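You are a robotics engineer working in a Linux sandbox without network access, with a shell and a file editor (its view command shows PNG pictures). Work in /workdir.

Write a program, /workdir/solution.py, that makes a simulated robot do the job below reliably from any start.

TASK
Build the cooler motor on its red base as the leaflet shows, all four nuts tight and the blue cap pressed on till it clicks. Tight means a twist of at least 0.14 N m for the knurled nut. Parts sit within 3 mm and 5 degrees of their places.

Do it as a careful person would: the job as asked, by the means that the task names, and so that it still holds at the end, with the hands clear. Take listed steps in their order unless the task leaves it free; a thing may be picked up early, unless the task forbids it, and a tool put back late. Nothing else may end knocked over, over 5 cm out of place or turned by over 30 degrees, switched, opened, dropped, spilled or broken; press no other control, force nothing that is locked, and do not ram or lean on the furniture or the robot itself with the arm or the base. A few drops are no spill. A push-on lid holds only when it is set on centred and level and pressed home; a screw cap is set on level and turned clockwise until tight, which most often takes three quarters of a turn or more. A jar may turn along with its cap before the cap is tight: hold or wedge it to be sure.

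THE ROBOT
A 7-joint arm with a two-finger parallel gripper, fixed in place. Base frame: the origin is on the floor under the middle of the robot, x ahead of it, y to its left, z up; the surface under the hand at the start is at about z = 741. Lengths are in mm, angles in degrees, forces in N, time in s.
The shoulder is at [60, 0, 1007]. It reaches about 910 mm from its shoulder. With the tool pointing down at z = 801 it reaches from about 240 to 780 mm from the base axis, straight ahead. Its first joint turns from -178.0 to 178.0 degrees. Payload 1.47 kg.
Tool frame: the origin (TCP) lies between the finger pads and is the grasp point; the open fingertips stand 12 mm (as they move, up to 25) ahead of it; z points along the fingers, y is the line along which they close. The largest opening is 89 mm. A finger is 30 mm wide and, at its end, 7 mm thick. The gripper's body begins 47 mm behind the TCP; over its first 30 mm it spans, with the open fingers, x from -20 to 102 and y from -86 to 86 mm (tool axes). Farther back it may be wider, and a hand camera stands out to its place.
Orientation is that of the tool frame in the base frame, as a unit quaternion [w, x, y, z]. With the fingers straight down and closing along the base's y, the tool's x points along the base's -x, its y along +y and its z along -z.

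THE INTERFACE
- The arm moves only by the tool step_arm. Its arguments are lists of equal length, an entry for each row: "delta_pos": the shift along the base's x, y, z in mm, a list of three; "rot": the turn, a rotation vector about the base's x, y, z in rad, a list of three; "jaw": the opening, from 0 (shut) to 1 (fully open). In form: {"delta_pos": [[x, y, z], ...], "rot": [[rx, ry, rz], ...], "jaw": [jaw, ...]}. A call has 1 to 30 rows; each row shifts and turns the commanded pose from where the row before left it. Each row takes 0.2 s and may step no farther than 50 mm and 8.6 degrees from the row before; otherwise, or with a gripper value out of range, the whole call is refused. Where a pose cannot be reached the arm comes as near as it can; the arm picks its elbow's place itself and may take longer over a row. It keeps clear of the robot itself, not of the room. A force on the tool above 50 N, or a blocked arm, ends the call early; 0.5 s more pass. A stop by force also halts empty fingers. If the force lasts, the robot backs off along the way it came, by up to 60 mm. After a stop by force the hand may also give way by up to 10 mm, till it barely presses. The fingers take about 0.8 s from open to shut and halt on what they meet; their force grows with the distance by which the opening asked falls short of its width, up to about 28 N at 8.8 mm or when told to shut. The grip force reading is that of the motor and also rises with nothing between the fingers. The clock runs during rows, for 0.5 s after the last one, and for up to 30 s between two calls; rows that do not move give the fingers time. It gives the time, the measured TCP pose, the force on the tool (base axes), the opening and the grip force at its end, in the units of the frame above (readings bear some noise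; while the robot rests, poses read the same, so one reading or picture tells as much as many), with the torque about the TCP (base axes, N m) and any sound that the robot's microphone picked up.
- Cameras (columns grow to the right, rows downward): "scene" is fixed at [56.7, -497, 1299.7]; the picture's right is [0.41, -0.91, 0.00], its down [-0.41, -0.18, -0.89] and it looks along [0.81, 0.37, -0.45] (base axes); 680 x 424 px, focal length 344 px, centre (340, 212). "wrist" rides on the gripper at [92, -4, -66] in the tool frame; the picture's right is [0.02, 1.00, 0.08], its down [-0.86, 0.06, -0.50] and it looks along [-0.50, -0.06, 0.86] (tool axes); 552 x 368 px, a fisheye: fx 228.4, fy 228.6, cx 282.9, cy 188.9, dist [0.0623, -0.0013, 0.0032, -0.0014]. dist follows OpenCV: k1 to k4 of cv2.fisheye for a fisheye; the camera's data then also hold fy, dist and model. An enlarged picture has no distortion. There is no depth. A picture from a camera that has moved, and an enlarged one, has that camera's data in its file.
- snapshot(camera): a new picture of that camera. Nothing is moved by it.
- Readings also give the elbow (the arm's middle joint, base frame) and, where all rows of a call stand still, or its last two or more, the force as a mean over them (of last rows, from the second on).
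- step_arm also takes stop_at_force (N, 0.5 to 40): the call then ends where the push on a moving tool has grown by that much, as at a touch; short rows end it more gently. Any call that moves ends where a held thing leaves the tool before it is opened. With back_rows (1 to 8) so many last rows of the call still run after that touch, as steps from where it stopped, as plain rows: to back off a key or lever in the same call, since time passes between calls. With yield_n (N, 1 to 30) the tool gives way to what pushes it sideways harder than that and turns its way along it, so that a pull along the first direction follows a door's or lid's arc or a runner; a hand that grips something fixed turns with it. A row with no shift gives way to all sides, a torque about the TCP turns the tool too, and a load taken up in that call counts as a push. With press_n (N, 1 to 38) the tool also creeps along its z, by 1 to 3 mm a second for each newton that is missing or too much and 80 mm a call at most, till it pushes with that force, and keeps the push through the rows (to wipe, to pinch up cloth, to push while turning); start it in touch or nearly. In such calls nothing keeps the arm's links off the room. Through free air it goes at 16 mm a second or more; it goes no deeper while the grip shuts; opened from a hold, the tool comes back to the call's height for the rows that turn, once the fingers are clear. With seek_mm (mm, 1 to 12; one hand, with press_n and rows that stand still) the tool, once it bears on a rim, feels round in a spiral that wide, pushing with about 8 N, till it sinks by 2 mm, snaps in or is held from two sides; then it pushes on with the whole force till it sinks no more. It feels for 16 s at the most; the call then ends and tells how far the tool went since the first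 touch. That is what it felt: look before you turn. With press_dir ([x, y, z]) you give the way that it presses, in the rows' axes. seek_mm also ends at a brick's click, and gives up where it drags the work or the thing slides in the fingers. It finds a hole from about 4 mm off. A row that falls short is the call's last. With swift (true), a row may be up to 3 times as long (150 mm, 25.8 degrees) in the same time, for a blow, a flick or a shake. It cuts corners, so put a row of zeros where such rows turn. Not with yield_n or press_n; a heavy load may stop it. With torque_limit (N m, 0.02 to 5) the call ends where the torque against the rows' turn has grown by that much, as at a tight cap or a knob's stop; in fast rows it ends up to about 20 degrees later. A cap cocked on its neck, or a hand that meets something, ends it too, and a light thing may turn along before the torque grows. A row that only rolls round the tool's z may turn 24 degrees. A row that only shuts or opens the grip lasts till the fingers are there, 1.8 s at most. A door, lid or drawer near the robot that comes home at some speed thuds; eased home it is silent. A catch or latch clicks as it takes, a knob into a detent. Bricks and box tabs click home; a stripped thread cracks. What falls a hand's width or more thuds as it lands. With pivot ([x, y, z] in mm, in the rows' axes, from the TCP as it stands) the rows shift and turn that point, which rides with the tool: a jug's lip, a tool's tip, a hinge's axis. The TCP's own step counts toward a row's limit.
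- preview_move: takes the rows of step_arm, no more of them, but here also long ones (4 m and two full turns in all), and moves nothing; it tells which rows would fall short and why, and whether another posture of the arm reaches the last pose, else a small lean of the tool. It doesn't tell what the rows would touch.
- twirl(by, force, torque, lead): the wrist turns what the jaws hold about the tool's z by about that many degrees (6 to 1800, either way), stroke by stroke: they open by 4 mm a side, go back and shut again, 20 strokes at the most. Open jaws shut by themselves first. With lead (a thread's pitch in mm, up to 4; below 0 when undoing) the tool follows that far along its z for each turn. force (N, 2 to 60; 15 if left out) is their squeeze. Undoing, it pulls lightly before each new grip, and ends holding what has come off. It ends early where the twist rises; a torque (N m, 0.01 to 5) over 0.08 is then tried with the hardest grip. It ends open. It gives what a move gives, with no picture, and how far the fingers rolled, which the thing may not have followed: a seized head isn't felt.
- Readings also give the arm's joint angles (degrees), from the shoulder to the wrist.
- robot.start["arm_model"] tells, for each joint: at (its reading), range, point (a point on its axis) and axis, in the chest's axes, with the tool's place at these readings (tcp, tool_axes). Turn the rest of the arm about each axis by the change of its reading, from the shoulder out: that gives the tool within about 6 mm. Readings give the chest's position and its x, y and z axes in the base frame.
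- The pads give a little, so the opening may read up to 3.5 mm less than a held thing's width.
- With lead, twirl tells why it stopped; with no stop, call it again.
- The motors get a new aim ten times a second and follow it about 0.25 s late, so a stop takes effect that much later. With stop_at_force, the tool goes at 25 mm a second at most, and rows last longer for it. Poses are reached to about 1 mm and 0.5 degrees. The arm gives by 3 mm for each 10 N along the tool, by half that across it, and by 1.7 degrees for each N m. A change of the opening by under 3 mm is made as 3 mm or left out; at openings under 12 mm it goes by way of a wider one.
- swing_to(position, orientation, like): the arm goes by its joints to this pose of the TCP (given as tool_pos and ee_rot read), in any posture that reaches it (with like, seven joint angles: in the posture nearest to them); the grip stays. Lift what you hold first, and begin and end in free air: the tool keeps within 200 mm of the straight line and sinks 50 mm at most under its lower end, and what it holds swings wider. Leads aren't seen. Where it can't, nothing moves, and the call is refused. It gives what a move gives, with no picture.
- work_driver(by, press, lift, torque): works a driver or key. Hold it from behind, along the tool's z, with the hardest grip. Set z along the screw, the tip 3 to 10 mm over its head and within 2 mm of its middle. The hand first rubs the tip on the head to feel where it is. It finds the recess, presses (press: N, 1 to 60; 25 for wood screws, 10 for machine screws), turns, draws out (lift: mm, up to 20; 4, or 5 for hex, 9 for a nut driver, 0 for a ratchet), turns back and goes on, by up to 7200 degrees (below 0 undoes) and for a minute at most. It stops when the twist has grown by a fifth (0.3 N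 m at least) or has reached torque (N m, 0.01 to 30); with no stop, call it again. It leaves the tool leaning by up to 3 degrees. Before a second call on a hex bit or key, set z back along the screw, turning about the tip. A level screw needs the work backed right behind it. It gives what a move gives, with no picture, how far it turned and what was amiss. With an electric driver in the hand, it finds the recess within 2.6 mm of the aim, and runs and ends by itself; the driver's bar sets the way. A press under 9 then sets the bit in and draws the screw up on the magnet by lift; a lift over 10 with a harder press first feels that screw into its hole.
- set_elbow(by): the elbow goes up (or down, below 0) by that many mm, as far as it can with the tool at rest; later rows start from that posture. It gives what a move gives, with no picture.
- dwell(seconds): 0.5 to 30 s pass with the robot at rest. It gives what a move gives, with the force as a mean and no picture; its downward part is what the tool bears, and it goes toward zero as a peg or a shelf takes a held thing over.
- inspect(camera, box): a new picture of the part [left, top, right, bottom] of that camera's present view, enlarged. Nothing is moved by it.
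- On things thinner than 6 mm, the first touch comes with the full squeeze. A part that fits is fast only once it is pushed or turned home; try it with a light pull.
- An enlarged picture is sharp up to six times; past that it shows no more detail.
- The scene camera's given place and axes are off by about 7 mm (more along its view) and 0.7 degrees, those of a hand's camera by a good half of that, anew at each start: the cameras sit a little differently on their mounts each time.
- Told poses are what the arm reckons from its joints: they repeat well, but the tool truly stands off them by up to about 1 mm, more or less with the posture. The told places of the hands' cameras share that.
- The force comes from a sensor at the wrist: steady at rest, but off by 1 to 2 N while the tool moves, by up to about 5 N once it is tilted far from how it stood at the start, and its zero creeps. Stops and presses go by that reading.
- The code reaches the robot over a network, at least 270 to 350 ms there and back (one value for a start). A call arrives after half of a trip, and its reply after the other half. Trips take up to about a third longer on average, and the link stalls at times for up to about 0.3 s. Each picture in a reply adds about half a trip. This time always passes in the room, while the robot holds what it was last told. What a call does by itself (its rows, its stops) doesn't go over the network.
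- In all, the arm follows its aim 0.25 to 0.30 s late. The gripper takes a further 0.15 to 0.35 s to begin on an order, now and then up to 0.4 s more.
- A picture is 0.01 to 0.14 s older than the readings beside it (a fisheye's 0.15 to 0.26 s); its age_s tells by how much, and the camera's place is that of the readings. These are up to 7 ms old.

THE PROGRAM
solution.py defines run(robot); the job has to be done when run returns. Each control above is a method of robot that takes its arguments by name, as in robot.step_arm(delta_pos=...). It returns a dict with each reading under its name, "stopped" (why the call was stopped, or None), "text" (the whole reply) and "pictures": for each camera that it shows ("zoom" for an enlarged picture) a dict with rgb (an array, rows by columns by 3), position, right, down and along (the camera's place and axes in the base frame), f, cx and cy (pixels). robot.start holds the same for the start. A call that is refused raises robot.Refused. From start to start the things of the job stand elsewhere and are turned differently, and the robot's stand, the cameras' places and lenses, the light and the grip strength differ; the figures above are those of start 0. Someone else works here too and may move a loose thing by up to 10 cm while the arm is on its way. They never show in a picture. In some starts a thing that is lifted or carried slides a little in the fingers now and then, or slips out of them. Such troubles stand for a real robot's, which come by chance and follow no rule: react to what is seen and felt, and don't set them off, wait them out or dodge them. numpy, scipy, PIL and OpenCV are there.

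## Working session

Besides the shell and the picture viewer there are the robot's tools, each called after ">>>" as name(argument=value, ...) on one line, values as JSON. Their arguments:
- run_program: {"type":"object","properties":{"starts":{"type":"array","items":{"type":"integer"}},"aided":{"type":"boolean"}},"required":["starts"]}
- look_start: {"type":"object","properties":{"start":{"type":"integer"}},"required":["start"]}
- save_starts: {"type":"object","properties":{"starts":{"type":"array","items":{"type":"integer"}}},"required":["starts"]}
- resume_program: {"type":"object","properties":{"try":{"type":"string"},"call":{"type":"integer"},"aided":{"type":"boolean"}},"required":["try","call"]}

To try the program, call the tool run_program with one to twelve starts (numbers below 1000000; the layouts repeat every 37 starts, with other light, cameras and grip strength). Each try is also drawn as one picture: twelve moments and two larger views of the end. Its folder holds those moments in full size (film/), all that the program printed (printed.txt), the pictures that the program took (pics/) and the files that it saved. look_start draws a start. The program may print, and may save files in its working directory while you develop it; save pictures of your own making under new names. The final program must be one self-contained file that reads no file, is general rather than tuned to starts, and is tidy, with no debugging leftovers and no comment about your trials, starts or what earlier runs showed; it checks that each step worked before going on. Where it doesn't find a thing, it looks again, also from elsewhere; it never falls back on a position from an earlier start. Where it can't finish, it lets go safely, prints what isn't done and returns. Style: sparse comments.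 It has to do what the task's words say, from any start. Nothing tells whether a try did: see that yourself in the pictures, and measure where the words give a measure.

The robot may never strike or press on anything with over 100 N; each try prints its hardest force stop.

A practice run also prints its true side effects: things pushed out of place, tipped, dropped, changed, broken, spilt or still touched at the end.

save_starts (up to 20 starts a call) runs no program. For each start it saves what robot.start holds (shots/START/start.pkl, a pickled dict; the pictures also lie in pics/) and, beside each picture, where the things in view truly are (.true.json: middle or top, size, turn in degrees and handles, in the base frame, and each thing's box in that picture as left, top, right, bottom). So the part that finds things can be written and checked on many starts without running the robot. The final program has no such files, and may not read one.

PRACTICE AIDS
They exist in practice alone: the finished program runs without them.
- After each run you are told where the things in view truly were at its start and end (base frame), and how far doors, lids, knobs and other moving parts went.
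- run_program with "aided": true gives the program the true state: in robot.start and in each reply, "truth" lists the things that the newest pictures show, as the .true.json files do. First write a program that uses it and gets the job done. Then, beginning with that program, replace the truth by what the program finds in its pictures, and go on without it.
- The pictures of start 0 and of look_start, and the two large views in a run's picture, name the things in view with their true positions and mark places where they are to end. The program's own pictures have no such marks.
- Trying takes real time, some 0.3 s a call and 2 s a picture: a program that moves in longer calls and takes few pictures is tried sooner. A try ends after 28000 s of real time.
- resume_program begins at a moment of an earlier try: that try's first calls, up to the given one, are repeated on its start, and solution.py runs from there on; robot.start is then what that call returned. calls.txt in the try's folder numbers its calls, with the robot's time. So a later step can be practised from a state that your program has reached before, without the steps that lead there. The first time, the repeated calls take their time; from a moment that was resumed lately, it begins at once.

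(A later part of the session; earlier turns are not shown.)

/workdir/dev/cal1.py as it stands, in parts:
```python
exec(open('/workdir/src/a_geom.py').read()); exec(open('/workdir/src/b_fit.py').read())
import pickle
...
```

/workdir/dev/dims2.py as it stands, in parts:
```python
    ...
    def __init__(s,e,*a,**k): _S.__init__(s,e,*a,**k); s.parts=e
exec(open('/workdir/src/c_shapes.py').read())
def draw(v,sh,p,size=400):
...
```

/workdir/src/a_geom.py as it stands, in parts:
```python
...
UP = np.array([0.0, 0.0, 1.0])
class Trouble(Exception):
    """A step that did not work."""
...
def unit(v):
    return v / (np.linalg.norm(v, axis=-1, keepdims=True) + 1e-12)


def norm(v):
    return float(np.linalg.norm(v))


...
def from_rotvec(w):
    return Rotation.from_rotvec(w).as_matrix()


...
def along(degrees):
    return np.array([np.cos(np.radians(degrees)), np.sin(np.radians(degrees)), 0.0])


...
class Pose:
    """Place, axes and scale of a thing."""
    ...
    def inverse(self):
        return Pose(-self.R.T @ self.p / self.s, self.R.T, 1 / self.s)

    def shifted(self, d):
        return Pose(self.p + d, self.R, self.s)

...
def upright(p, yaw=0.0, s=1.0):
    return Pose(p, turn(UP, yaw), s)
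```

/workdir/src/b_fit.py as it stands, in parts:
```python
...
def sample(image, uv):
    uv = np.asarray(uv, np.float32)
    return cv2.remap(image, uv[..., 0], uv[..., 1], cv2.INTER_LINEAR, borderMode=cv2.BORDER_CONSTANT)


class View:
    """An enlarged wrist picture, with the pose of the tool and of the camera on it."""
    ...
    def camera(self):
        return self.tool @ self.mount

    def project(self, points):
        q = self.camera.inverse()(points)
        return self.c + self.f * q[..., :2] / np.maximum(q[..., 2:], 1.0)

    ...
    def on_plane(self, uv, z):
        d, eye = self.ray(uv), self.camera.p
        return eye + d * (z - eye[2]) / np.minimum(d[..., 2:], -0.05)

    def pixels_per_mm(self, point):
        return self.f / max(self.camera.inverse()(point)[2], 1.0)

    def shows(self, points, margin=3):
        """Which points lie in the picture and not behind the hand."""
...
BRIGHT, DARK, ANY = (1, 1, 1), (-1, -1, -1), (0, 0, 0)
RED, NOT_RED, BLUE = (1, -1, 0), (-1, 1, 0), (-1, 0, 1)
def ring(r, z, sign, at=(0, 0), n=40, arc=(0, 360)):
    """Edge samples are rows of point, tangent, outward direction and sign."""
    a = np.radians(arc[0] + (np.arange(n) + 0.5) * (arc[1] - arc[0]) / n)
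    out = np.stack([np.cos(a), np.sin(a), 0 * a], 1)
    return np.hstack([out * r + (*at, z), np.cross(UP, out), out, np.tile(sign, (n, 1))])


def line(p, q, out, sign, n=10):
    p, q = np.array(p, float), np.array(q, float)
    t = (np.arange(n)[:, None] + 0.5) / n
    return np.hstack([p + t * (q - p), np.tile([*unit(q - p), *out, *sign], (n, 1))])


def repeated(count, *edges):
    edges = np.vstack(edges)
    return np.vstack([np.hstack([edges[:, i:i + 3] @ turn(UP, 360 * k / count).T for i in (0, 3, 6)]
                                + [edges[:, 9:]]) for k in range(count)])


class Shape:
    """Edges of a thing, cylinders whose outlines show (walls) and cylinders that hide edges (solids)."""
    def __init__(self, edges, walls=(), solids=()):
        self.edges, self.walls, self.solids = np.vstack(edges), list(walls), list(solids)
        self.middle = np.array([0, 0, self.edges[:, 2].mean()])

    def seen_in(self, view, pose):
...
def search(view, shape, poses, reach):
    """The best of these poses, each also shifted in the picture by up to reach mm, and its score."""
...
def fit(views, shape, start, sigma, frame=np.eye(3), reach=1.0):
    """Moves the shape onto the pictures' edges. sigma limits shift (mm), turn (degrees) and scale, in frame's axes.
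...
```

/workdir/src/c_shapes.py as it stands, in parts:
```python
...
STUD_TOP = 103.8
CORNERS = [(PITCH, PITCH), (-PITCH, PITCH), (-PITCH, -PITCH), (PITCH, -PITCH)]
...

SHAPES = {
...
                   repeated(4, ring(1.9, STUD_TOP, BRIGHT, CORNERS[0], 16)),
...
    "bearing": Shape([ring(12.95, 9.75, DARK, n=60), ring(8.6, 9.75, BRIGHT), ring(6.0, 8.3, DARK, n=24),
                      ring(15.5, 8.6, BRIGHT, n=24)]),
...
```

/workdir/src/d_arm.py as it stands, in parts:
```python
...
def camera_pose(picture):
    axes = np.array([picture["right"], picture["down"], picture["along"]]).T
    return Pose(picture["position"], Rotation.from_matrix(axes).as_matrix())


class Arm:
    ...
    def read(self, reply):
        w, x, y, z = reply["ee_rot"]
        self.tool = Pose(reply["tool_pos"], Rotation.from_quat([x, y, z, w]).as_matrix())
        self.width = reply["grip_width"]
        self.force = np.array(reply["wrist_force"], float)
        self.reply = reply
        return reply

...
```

```bash
cd /workdir && cat > dev/common.py <<'EOF'
import glob,pickle,sys,json,time
for f in sorted(glob.glob('/workdir/src/*.py')): exec(compile(open(f).read(),f,'exec'))
np.set_printoptions(suppress=True,precision=2,linewidth=170)
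def P_(d): return Pose(d['p'],d['R'],d.get('s',1))
def load_survey(i):
    f=sorted(glob.glob(f'/workdir/runs/*_start{i}/survey.pkl'))[-1]
    log,truth=pickle.load(open(f,'rb')); V={}
    for tag,pic,tool,mount,w,rd in log:
        v=View(pic,P_(tool),P_(mount),w); v.read=P_(rd); V.setdefault(tag,[]).append(v)
    return V,truth
def mosaic(views,z,res=1.0):
    X,Y=np.meshgrid(np.arange(1000,350,-res),np.arange(560,-560,-res),indexing='ij')
    P=np.stack([X,Y,0*X+z],-1); out=np.zeros(X.shape+(3,),'f4'); best=np.full(X.shape,1e9)
    for v in views:
        d=np.linalg.norm(P[...,:2]-v.camera.p[:2],axis=-1); ok=v.shows(P)&(d<best)
        out[ok]=sample(v.rgb,v.project(P))[ok]; best[ok]=d[ok]
    return out.astype('u1')
def draw(v,sh,p,size=400,full=False):
    im=cv2.resize(v.rgb.astype('u1'),None,fx=2,fy=2,interpolation=cv2.INTER_CUBIC)
    uv=sh.seen_in(v,p)[1]
    if len(uv)<3: full=True
    for u in uv: cv2.circle(im,tuple(np.round((u*2+.5)*8).astype(int).tolist()),20,(0,255,0),-1,cv2.LINE_AA,3)
    if full: return cv2.resize(im,(size,size),interpolation=cv2.INTER_AREA)
    c=np.clip((uv.min(0)+uv.max(0)),0,1100); h=(uv.max(0)-uv.min(0)).max()*1.25
    return cv2.resize(cv2.getRectSubPix(im,(int(2*h),int(2*h)),tuple(c.tolist())),(size,size),interpolation=cv2.INTER_AREA)
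def sheet(ims,cols,out='/workdir/pics/a.png'):
    ims=list(ims)
    while len(ims)%cols: ims.append(np.zeros_like(ims[0]))
    cv2.imwrite(out,np.vstack([np.hstack(ims[i:i+cols]) for i in range(0,len(ims),cols)])[...,::-1])
EOF
python3 - <<'EOF'
exec(open('/workdir/dev/common.py').read())
ims=[]
for i in (1,6):
    V,T=load_survey(i); ims.append(mosaic(V['tile'],T[0]['foot_top_z'][0],1.2))
    ims[-1]=np.hstack([ims[-1],cv2.resize(V['wide'][0].rgb.astype('u1'),(ims[-1].shape[0],)*2)])
    print([round(v.f) for v in V['tile']])
sheet(ims,1)
EOF
```

```text
[632, 638, 562, 596, 499, 597, 574, 562, 610, 617]
[620, 624, 552, 580, 484, 580, 557, 544, 600, 601]
```

View /workdir/pics/a.png

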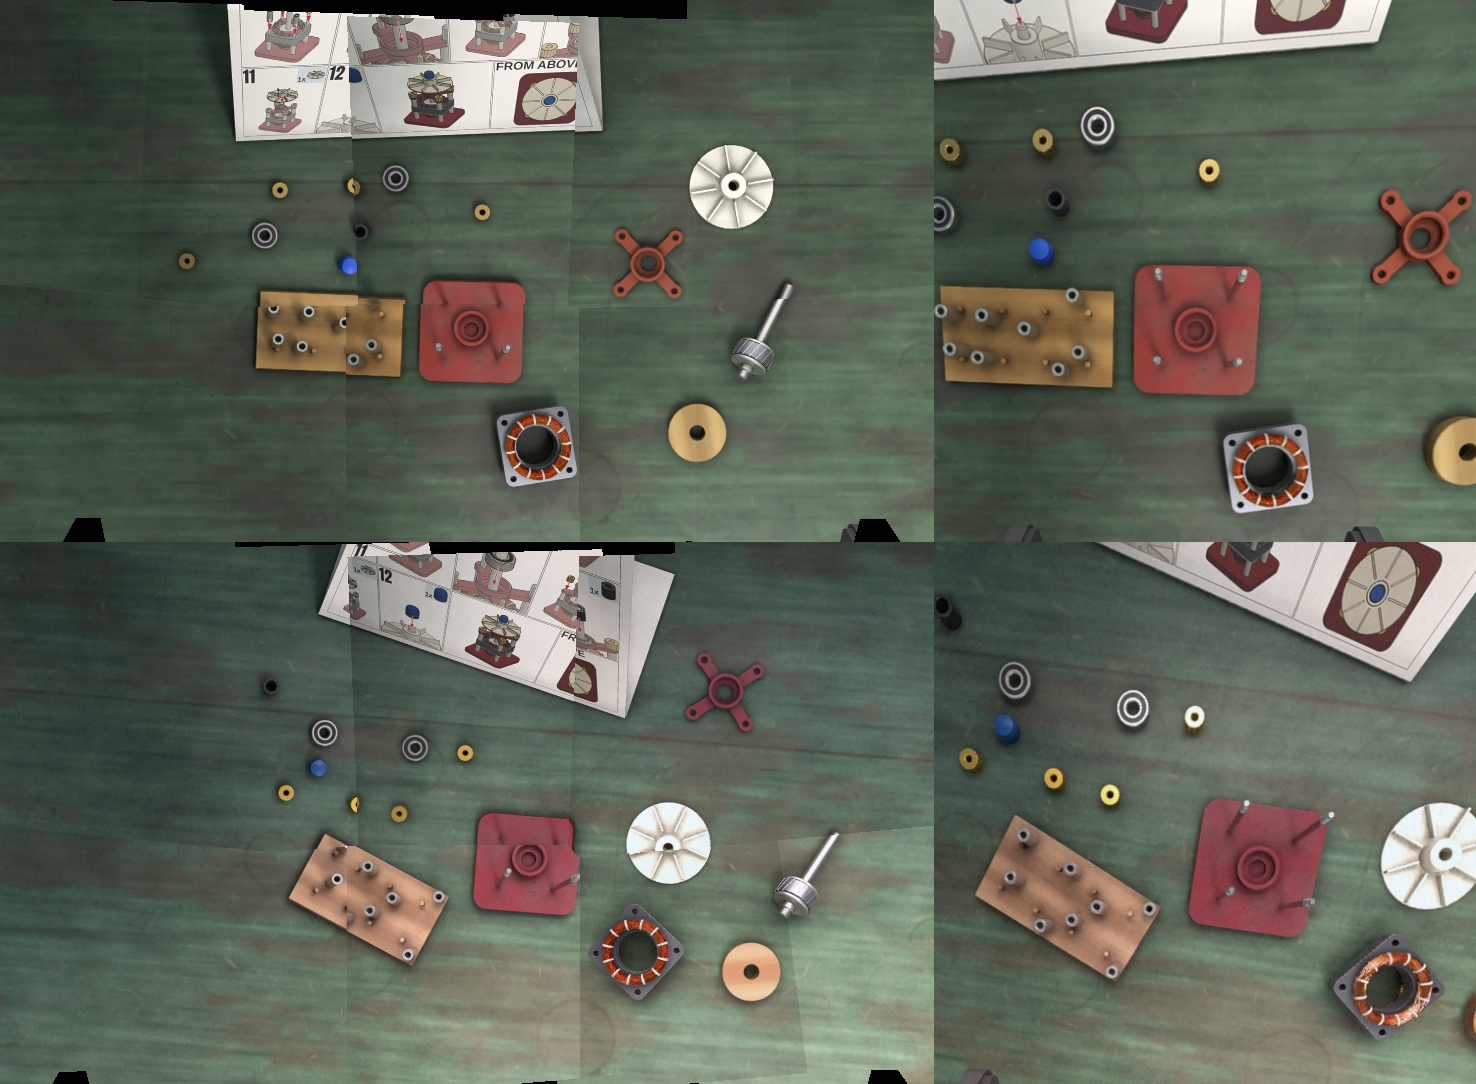

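```bash
cd /workdir && python3 - <<'EOF'
s=open('src/b_fit.py').read()
s=s.replace("self.middle = np.array([0, 0, self.edges[:, 2].mean()])","self.middle = np.array([0, 0, np.median(self.edges[:, 2])])")
open('src/b_fit.py','w').write(s)
s=open('src/c_shapes.py').read()
s=s.replace('''    "base": Shape([repeated(4, line((59.7, -44, 12.3), (59.7, 44, 12.3), (1, 0, 0), RED, 16)),
                   repeated(4, ring(15.2, 12.3, RED, (44.5, 44.5), 4, (0, 90))),
                   repeated(4, ring(1.9, STUD_TOP, BRIGHT, CORNERS[0], 16)),
                   ring(16.6, 26.1, DARK), ring(19.85, 25.6, BRIGHT)]),
''','''    "plate": Shape([PLATE_EDGES, ring(16.6, 26.1, DARK, n=30), ring(19.85, 25.6, BRIGHT, n=30)]),
    "base": Shape([PLATE_EDGES, STUD_TIPS, ring(16.6, 26.1, DARK), ring(19.85, 25.6, BRIGHT)]),
    "stand": Shape([ring(32.5, 18, BRIGHT, n=60), ring(8.8, 18, DARK, n=12)]),
''').replace("SHAPES = {",'''PLATE_EDGES = repeated(4, line((59.7, -44, 12.3), (59.7, 44, 12.3), (1, 0, 0), RED, 16),
                       ring(15.2, 12.3, RED, (44.5, 44.5), 4, (0, 90)))
STUD_TIPS = repeated(4, ring(1.9, STUD_TOP, BRIGHT, CORNERS[0], 16))

SHAPES = {''')
open('src/c_shapes.py','w').write(s)
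EOF
cat > src/e_find.py <<'EOF'

# ---------------------------------------------------------------- finding things

def top_view(view, z, step):
    """The picture as seen from straight above at height z, the place of each of its pixels, and which are seen."""
    corners = view.on_plane(np.array([[0, 0], [0, 1], [1, 0], [1, 1]]) * view.rgb.shape[1::-1], z)
    low, high = corners.min(0), corners.max(0)
    x, y = np.meshgrid(np.arange(low[0], high[0], step), np.arange(low[1], high[1], step))
    points = np.stack([x, y, np.full_like(x, z)], -1)
    shrink = step * view.pixels_per_mm(corners.mean(0))
    image = sample(cv2.GaussianBlur(view.rgb, (0, 0), max(0.8 * shrink, 0.8)), view.project(points))
    return image, points, ndimage.binary_erosion(view.shows(points), iterations=2)


def scan(view, shape, poses, step, count):
    """Likely places of the shape anywhere in the picture, as (score, pose); poses give its height and turns."""
    level = poses[0](shape.middle)[2]
    image, points, seen = top_view(view, level, step)
    slope = np.stack([cv2.Scharr(image, cv2.CV_32F, 1 - k, k, scale=1 / 32) for k in (0, 1)]) * seen[..., None]
    floor = 1.0 + 0.025 * image.mean(2)
    fields = {}
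    for sign in {tuple(row) for row in shape.edges[:, 9:]} | {wall[5] for wall in shape.walls}:
        gx, gy = slope @ unit(np.array(sign if any(sign) else BRIGHT, np.float32))
        size = np.sqrt(gx * gx + gy * gy + floor ** 2)
        gx, gy = gx / size, gy / size
        fields[sign] = (-gx, -gy) if any(sign) else (gx * gx - gy * gy, 2 * gx * gy)
    centre = view.on_plane(np.array(view.rgb.shape[1::-1]) / 2, level)
    best, which = np.zeros(seen.shape, np.float32), np.zeros(seen.shape, int)
    for k, pose in enumerate(poses):
        _, uv, normal, signs, _ = shape.seen_in(view, pose.shifted(centre - pose(shape.middle)))
        if len(uv) < 8:
            continue
        flat = view.on_plane(uv, level)
        tx, ty = unit(view.on_plane(uv + normal[:, ::-1] * (1, -1), level) - flat)[:, :2].T
        nx, ny = ty, -tx
        cells = np.round((flat - centre)[:, :2] / step).astype(int)
        half = np.abs(cells).max()
        score = np.zeros_like(best)
        for sign, pair in fields.items():
            mine = (signs == sign).all(1)
            for field, weight in zip(pair, (nx, ny) if any(sign) else (nx * nx - ny * ny, 2 * nx * ny)):
                kernel = np.zeros((2 * half + 1,) * 2, np.float32)
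                np.add.at(kernel, (cells[mine, 1] + half, cells[mine, 0] + half), weight[mine] / len(uv))
                score += cv2.filter2D(field, -1, kernel, borderType=cv2.BORDER_CONSTANT)
        which[score > best] = k
        best = np.maximum(best, score)
    peaks = np.argwhere((best == ndimage.maximum_filter(best, 13)) & (best > 0.2))
    found = []
    for i, j in sorted(peaks, key=lambda ij: -best[tuple(ij)])[:count]:
        pose = poses[which[i, j]]
        found.append((float(best[i, j]), pose.shifted(points[i, j] - pose(shape.middle))))
    return found


def calibrate(views, base):
    """The camera's true mount and the base's pose and scale, from pictures of the base from several sides."""
    told = views[0].mount
    marks = np.array([(k * x, k * y, z) for x, y in CORNERS for k, z in ((1.7, 12.3), (1, STUD_TOP))])

    def unpack(x):
        return told @ Pose(x[:3], from_rotvec(np.radians(x[3:6]))), upright(x[6:9], x[9], x[10] / 100)

    def misfit(x, seen):
        mount, pose = unpack(x)
        rest = [x[:3] / 4, x[3:6] / 0.4]
        for view, points, rays in seen:
            q = (view.tool @ mount).inverse()(pose(points))
            rest.append(np.cross(q, rays).ravel() / 0.2)
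        return np.concatenate(rest)

    x = np.r_[np.zeros(6), base.p, base.yaw, 100 * base.s]
    for name, points, reach in (("plate", marks[::2], 20), ("base", marks, 3), ("base", marks, 1)):
        seen = []
        for view in views:
            sizes = (0.94, 0.96, 0.98, 1, 1.02, 1.04, 1.06) if name == "plate" else (1,)
            _, pose = search(view, SHAPES[name], [Pose(base.p, base.R, base.s * k) for k in sizes], reach)
            pose = fit([view], SHAPES[name], pose, [3, 3, 3, 0.5, 0.5, 2, 0], reach=min(reach, 2.5))
            if pose.score > 0.45:
                seen.append((view, points, unit(view.camera.inverse()(pose(points)))))
        if len(seen) < 4:
            raise Trouble("the base does not show well enough to calibrate the camera")
        result = least_squares(misfit, x, args=(seen,), loss="soft_l1")
        x = result.x
        mount, base = unpack(x)
        for view in views:
            view.mount = mount
    return mount, base, 0.2 * float(np.sqrt(np.mean(result.fun[6:] ** 2)))

EOF
cat > dev/det1.py <<'EOF'
exec(open('/workdir/dev/common.py').read())
for i in map(int,sys.argv[1:]):
    V,T=load_survey(i); t0=time.time()
    c=[]
    for v in V['tile']:
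        for sc,p in scan(v,SHAPES['plate'],[upright([0,0,741],y,s) for y in range(0,90,6) for s in (.96,1,1.04)],2.5,1): c.append((sc,p,v))
    c.sort(key=lambda a:-a[0]); sc,p,v=c[0]
    p=fit([v],SHAPES['plate'],p,[3,3,0,0,0,5,.05],reach=5)
    print(i,[round(a[0],2) for a in c],p.p,p.s,round(p.score,2),time.time()-t0)
    mount,base,rms=calibrate(V['cal'],p)
    print('  mount',mount.p,mount.p-V['wide'][0].mount.p,'base',base.p,round(base.yaw,1),round(base.s,4),round(rms,3),T[0]['centre'],T[0]['size'],T[0]['foot_top_z'],time.time()-t0)
    for v in V['tile']: v.mount=mount
    for n,yaws,step,cnt,dz in [('fan',[0,11,22,33],1.5,1,0),('stator',range(0,90,5),1.5,1,0),('bracket',range(0,90,5),1.5,1,0),('stand',[0],1.5,1,0),('rotor',[0],1.2,2,0),('bearing',[0],.8,3,0),('nut',[0],.8,5,0),('cap',[0],.8,2,0),('spacer',[0],.7,10,9.7),('sleeve',[0],.8,5,0)]:
        c=[];t0=time.time()
        for v in V['tile']:
            c+=[(sc,p,v) for sc,p in scan(v,SHAPES[n],[upright([0,0,base.p[2]+dz],y,base.s) for y in yaws],step,cnt)]
        c.sort(key=lambda a:-a[0]); out=[]
        for sc,p,v in c[:cnt*4+3]:
            s2,p=search(v,SHAPES[n],[p],4); p=fit([v],SHAPES[n],p,[3,3,0,0,0,5,0],reach=2)
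            out.append((p.score,sc,p))
        out.sort(key=lambda a:-a[0]); o=[]
        for a in out:
            if all(norm(a[2].p-b[2].p)>10 for b in o): o.append(a)
        print('  ',n,'%.1fs'%(time.time()-t0),' '.join('(%d,%d) %.2f/%.2f'%(*p.p[:2],a,b) for a,b,p in o[:cnt+1]))
EOF
python3 dev/det1.py 0 1 6
```

```text
0 [0.82, 0.35, 0.34, 0.32, 0.28, 0.25, 0.22] [595.55 -32.89 740.2 ] 1.0248972583059006 0.9 4.770818471908569
  mount [ 92.49  -2.09 -61.76] [1.09 2.56 4.15] base [597.43 -33.61 742.17] 1.7 1.0107 0.111 [597.0, -34.0, 793.0] [122.0, 122.0, 105.0] [741.0, 846.0] 6.816401958465576
   fan 1.7s (672,-338) 0.95/0.54 (783,105) 0.40/0.41
   stator 2.9s (531,-166) 0.90/0.91 (535,-102) 0.33/0.47
   bracket 4.5s (673,-198) 0.82/0.70 (599,-34) 0.32/0.34
   stand 1.2s (509,-382) 0.69/0.42 (721,-317) 0.21/0.38
   rotor 1.6s (521,-324) 0.80/0.50 (924,28) 0.35/0.38 (512,-135) 0.34/0.44
   bearing 4.3s (721,193) 0.92/1.00 (784,108) 0.91/1.00 (670,-199) 0.51/0.44 (691,287) 0.36/0.50
   nut 3.7s (740,43) 0.96/1.00 (689,57) 0.95/0.99 (714,128) 0.95/0.99 (690,288) 0.93/0.99 (784,109) 0.70/0.92 (665,-151) 0.66/0.69
   cap 4.1s (727,-25) 0.53/0.80 (783,111) 0.52/0.68 (692,287) 0.49/0.46
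   spacer 4.8s (545,93) 0.91/0.87 (598,79) 0.89/0.87 (549,153) 0.87/0.88 (572,112) 0.86/0.87 (622,168) 0.86/0.91 (600,108) 0.83/0.88 (599,196) 0.78/0.90 (575,204) 0.78/0.91 (741,40) 0.52/0.71 (681,287) 0.48/0.59 (686,-244) 0.47/0.62
   sleeve 3.9s (750,146) 0.78/0.64 (721,195) 0.61/0.62 (784,106) 0.56/0.85 (509,-388) 0.42/0.61 (504,-181) 0.40/0.63 (518,-192) 0.38/0.51
1 [0.85, 0.37, 0.37, 0.28, 0.27, 0.26, 0.21, 0.2] [602.08  -4.75 740.42] 1.0069065028342157 0.86 4.75868558883667
  mount [ 98.48  -2.5  -71.47] [ 4.79  3.45 -3.86] base [605.61  -9.42 743.66] -2.3 1.0119 0.105 [606.0, -10.0, 795.0] [122.0, 122.0, 105.0] [743.0, 848.0] 6.26061224937439
   fan 1.7s (777,-321) 0.96/0.72 (720,240) 0.38/0.42
   stator 2.8s (469,-81) 0.85/0.97 (880,-122) 0.27/0.43
   bracket 4.4s (686,-219) 0.86/0.38 (606,-9) 0.29/0.36
   stand 1.1s (484,-279) 0.82/0.60 (872,-70) 0.28/0.48
   rotor 1.3s (494,-109) 0.26/0.44 (866,-101) 0.23/0.49 (869,-90) 0.23/0.45
   bearing 4.0s (789,80) 0.94/0.99 (720,239) 0.92/1.00 (725,124) 0.41/0.58 (691,332) 0.39/0.53
   nut 3.6s (747,-21) 0.95/1.00 (773,221) 0.95/0.99 (777,132) 0.93/1.00 (691,332) 0.91/0.98 (657,-183) 0.68/0.85 (720,239) 0.67/0.84
   cap 3.9s (683,140) 0.79/0.91 (721,241) 0.51/0.67 (787,79) 0.46/0.79
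   spacer 4.9s (636,105) 0.87/0.99 (569,122) 0.87/0.89 (585,102) 0.86/0.99 (625,231) 0.83/0.87 (590,226) 0.83/0.92 (607,152) 0.83/0.90 (620,192) 0.81/0.87 (581,200) 0.81/0.90 (497,-44) 0.56/0.76 (771,223) 0.49/0.53 (747,-20) 0.48/0.58
   sleeve 4.0s (726,121) 0.72/0.73 (720,240) 0.62/0.67 (787,79) 0.50/0.86 (875,-101) 0.41/0.52 (484,-278) 0.41/0.78 (498,-74) 0.40/0.62
6 [0.77, 0.51, 0.33, 0.32, 0.31, 0.24, 0.23, 0.21] [613.53 -68.65 740.77] 0.9788374622454399 0.84 5.171195030212402
  mount [ 92.12  -0.31 -59.21] [0.71 4.36 2.41] base [617.95 -74.61 732.44] 85.6 0.9952 0.186 [616.0, -76.0, 783.0] [119.0, 119.0, 103.0] [731.0, 834.0] 7.06210470199585
   fan 2.0s (641,-247) 0.92/0.31 (754,61) 0.37/0.38
   stator 4.6s (512,-213) 0.68/0.69 (551,72) 0.35/0.53
   bracket 5.0s (821,-313) 0.87/0.72 (620,-77) 0.29/0.33
   stand 1.2s (488,-343) 0.58/0.99 (833,-167) 0.26/0.41
   rotor 1.7s (935,146) 0.29/0.42 (615,-72) 0.27/0.48 (828,-137) 0.26/0.56
   bearing 3.9s (774,168) 0.94/0.62 (755,55) 0.94/1.00 (703,212) 0.36/0.54 (749,-3) 0.33/0.54
   nut 3.7s (703,213) 0.97/0.99 (690,129) 0.95/1.00 (749,-2) 0.94/0.99 (678,73) 0.94/0.99 (754,56) 0.68/0.94 (773,168) 0.67/0.85
   cap 4.1s (732,176) 0.52/0.85 (772,170) 0.50/0.66 (756,53) 0.48/0.70
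   spacer 5.0s (573,26) 0.92/0.99 (509,59) 0.92/0.98 (571,77) 0.91/0.97 (592,162) 0.88/0.86 (604,104) 0.88/0.86 (631,149) 0.88/0.92 (548,133) 0.87/0.85 (557,101) 0.86/0.96 (514,-258) 0.52/0.64 (468,-216) 0.48/0.65 (682,121) 0.47/0.55
   sleeve 3.9s (826,231) 0.73/0.65 (772,170) 0.63/0.64 (754,54) 0.48/0.56 (489,-343) 0.43/0.91 (511,-243) 0.39/0.54 (932,27) 0.34/0.60
```

```bash
cd /workdir && python3 - <<'EOF'
exec(open('/workdir/dev/common.py').read())
z=json.load(open('runs/003_start0/pics/001_zoom.json')); C=camera_pose(z)
def res(x):
    f=along(x[2]); l=along(x[2]+90); u=f*np.sin(np.radians(x[5]))+UP*np.cos(np.radians(x[5])); o=np.array([x[0],x[1],743])
    q=C.inverse()(np.array([o+u*x[4],o-l*x[3]+u*x[4],o,o-l*x[3]]))
    return (q[:,:2]/q[:,2:]*z['f']+[z['cx'],z['cy']]-[(164,23),(558,79),(96,317),(478,437)]).ravel()*[1,1,1,1,1,1,.2,.2]
r=least_squares(res,[850,200,0,400,280,25]); print('leaflet x,y,yaw,w,h,lean',r.x,r.fun)
ims=[]
for i,rp,ry,sp,bp,by in((1,[604,-361],-31,[484,-279],[600,165],88),(6,[602,-412],-35,[488,-343],[570,115],60)):
    V,T=load_survey(i); mount,base,_=calibrate(V['cal'],upright([*T[0]['centre'][:2],741],T[0]['yaw']))
    for v in V['tile']: v.mount=mount
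    for c,h,half in((rp,20,75),(sp,18,75),(bp,9.7,110)):
        v=min([v for v in V['tile'] if v.shows(np.array([*c,750.]),50)],key=lambda v:norm(v.camera.p[:2]-c))
        X,Y=np.meshgrid(np.linspace(half,-half,450),np.linspace(half,-half,450),indexing='ij')
        ims.append(sample(v.rgb,v.project(np.stack([X*base.s+c[0],Y*base.s+c[1],0*X+base.p[2]+h],-1))).astype('u1'))
    vs=[v for v in V['tile'] if v.shows(np.array([*sp,750.]))]
    p=fit(vs,Shape([ring(32.5,18,BRIGHT)]),upright([*sp,base.p[2]],0,base.s),[3,3,3,0,0,0,.1],reach=3); print('stand',len(vs),p.p[2]-base.p[2]+18*p.s,32.5*p.s/base.s,p.score)
sheet(ims,3)
EOF
```

```text
leaflet x,y,yaw,w,h,lean [804.   195.41  -2.08 415.26 301.28  29.92] [ 0.09 -0.87 -0.05  0.75 -0.1   0.47  0.27 -2.04]
stand 2 18.16571103380132 33.284059712220326 0.9792081143703247
stand 2 17.823886365068784 33.29249361581444 0.9727495649615931
```

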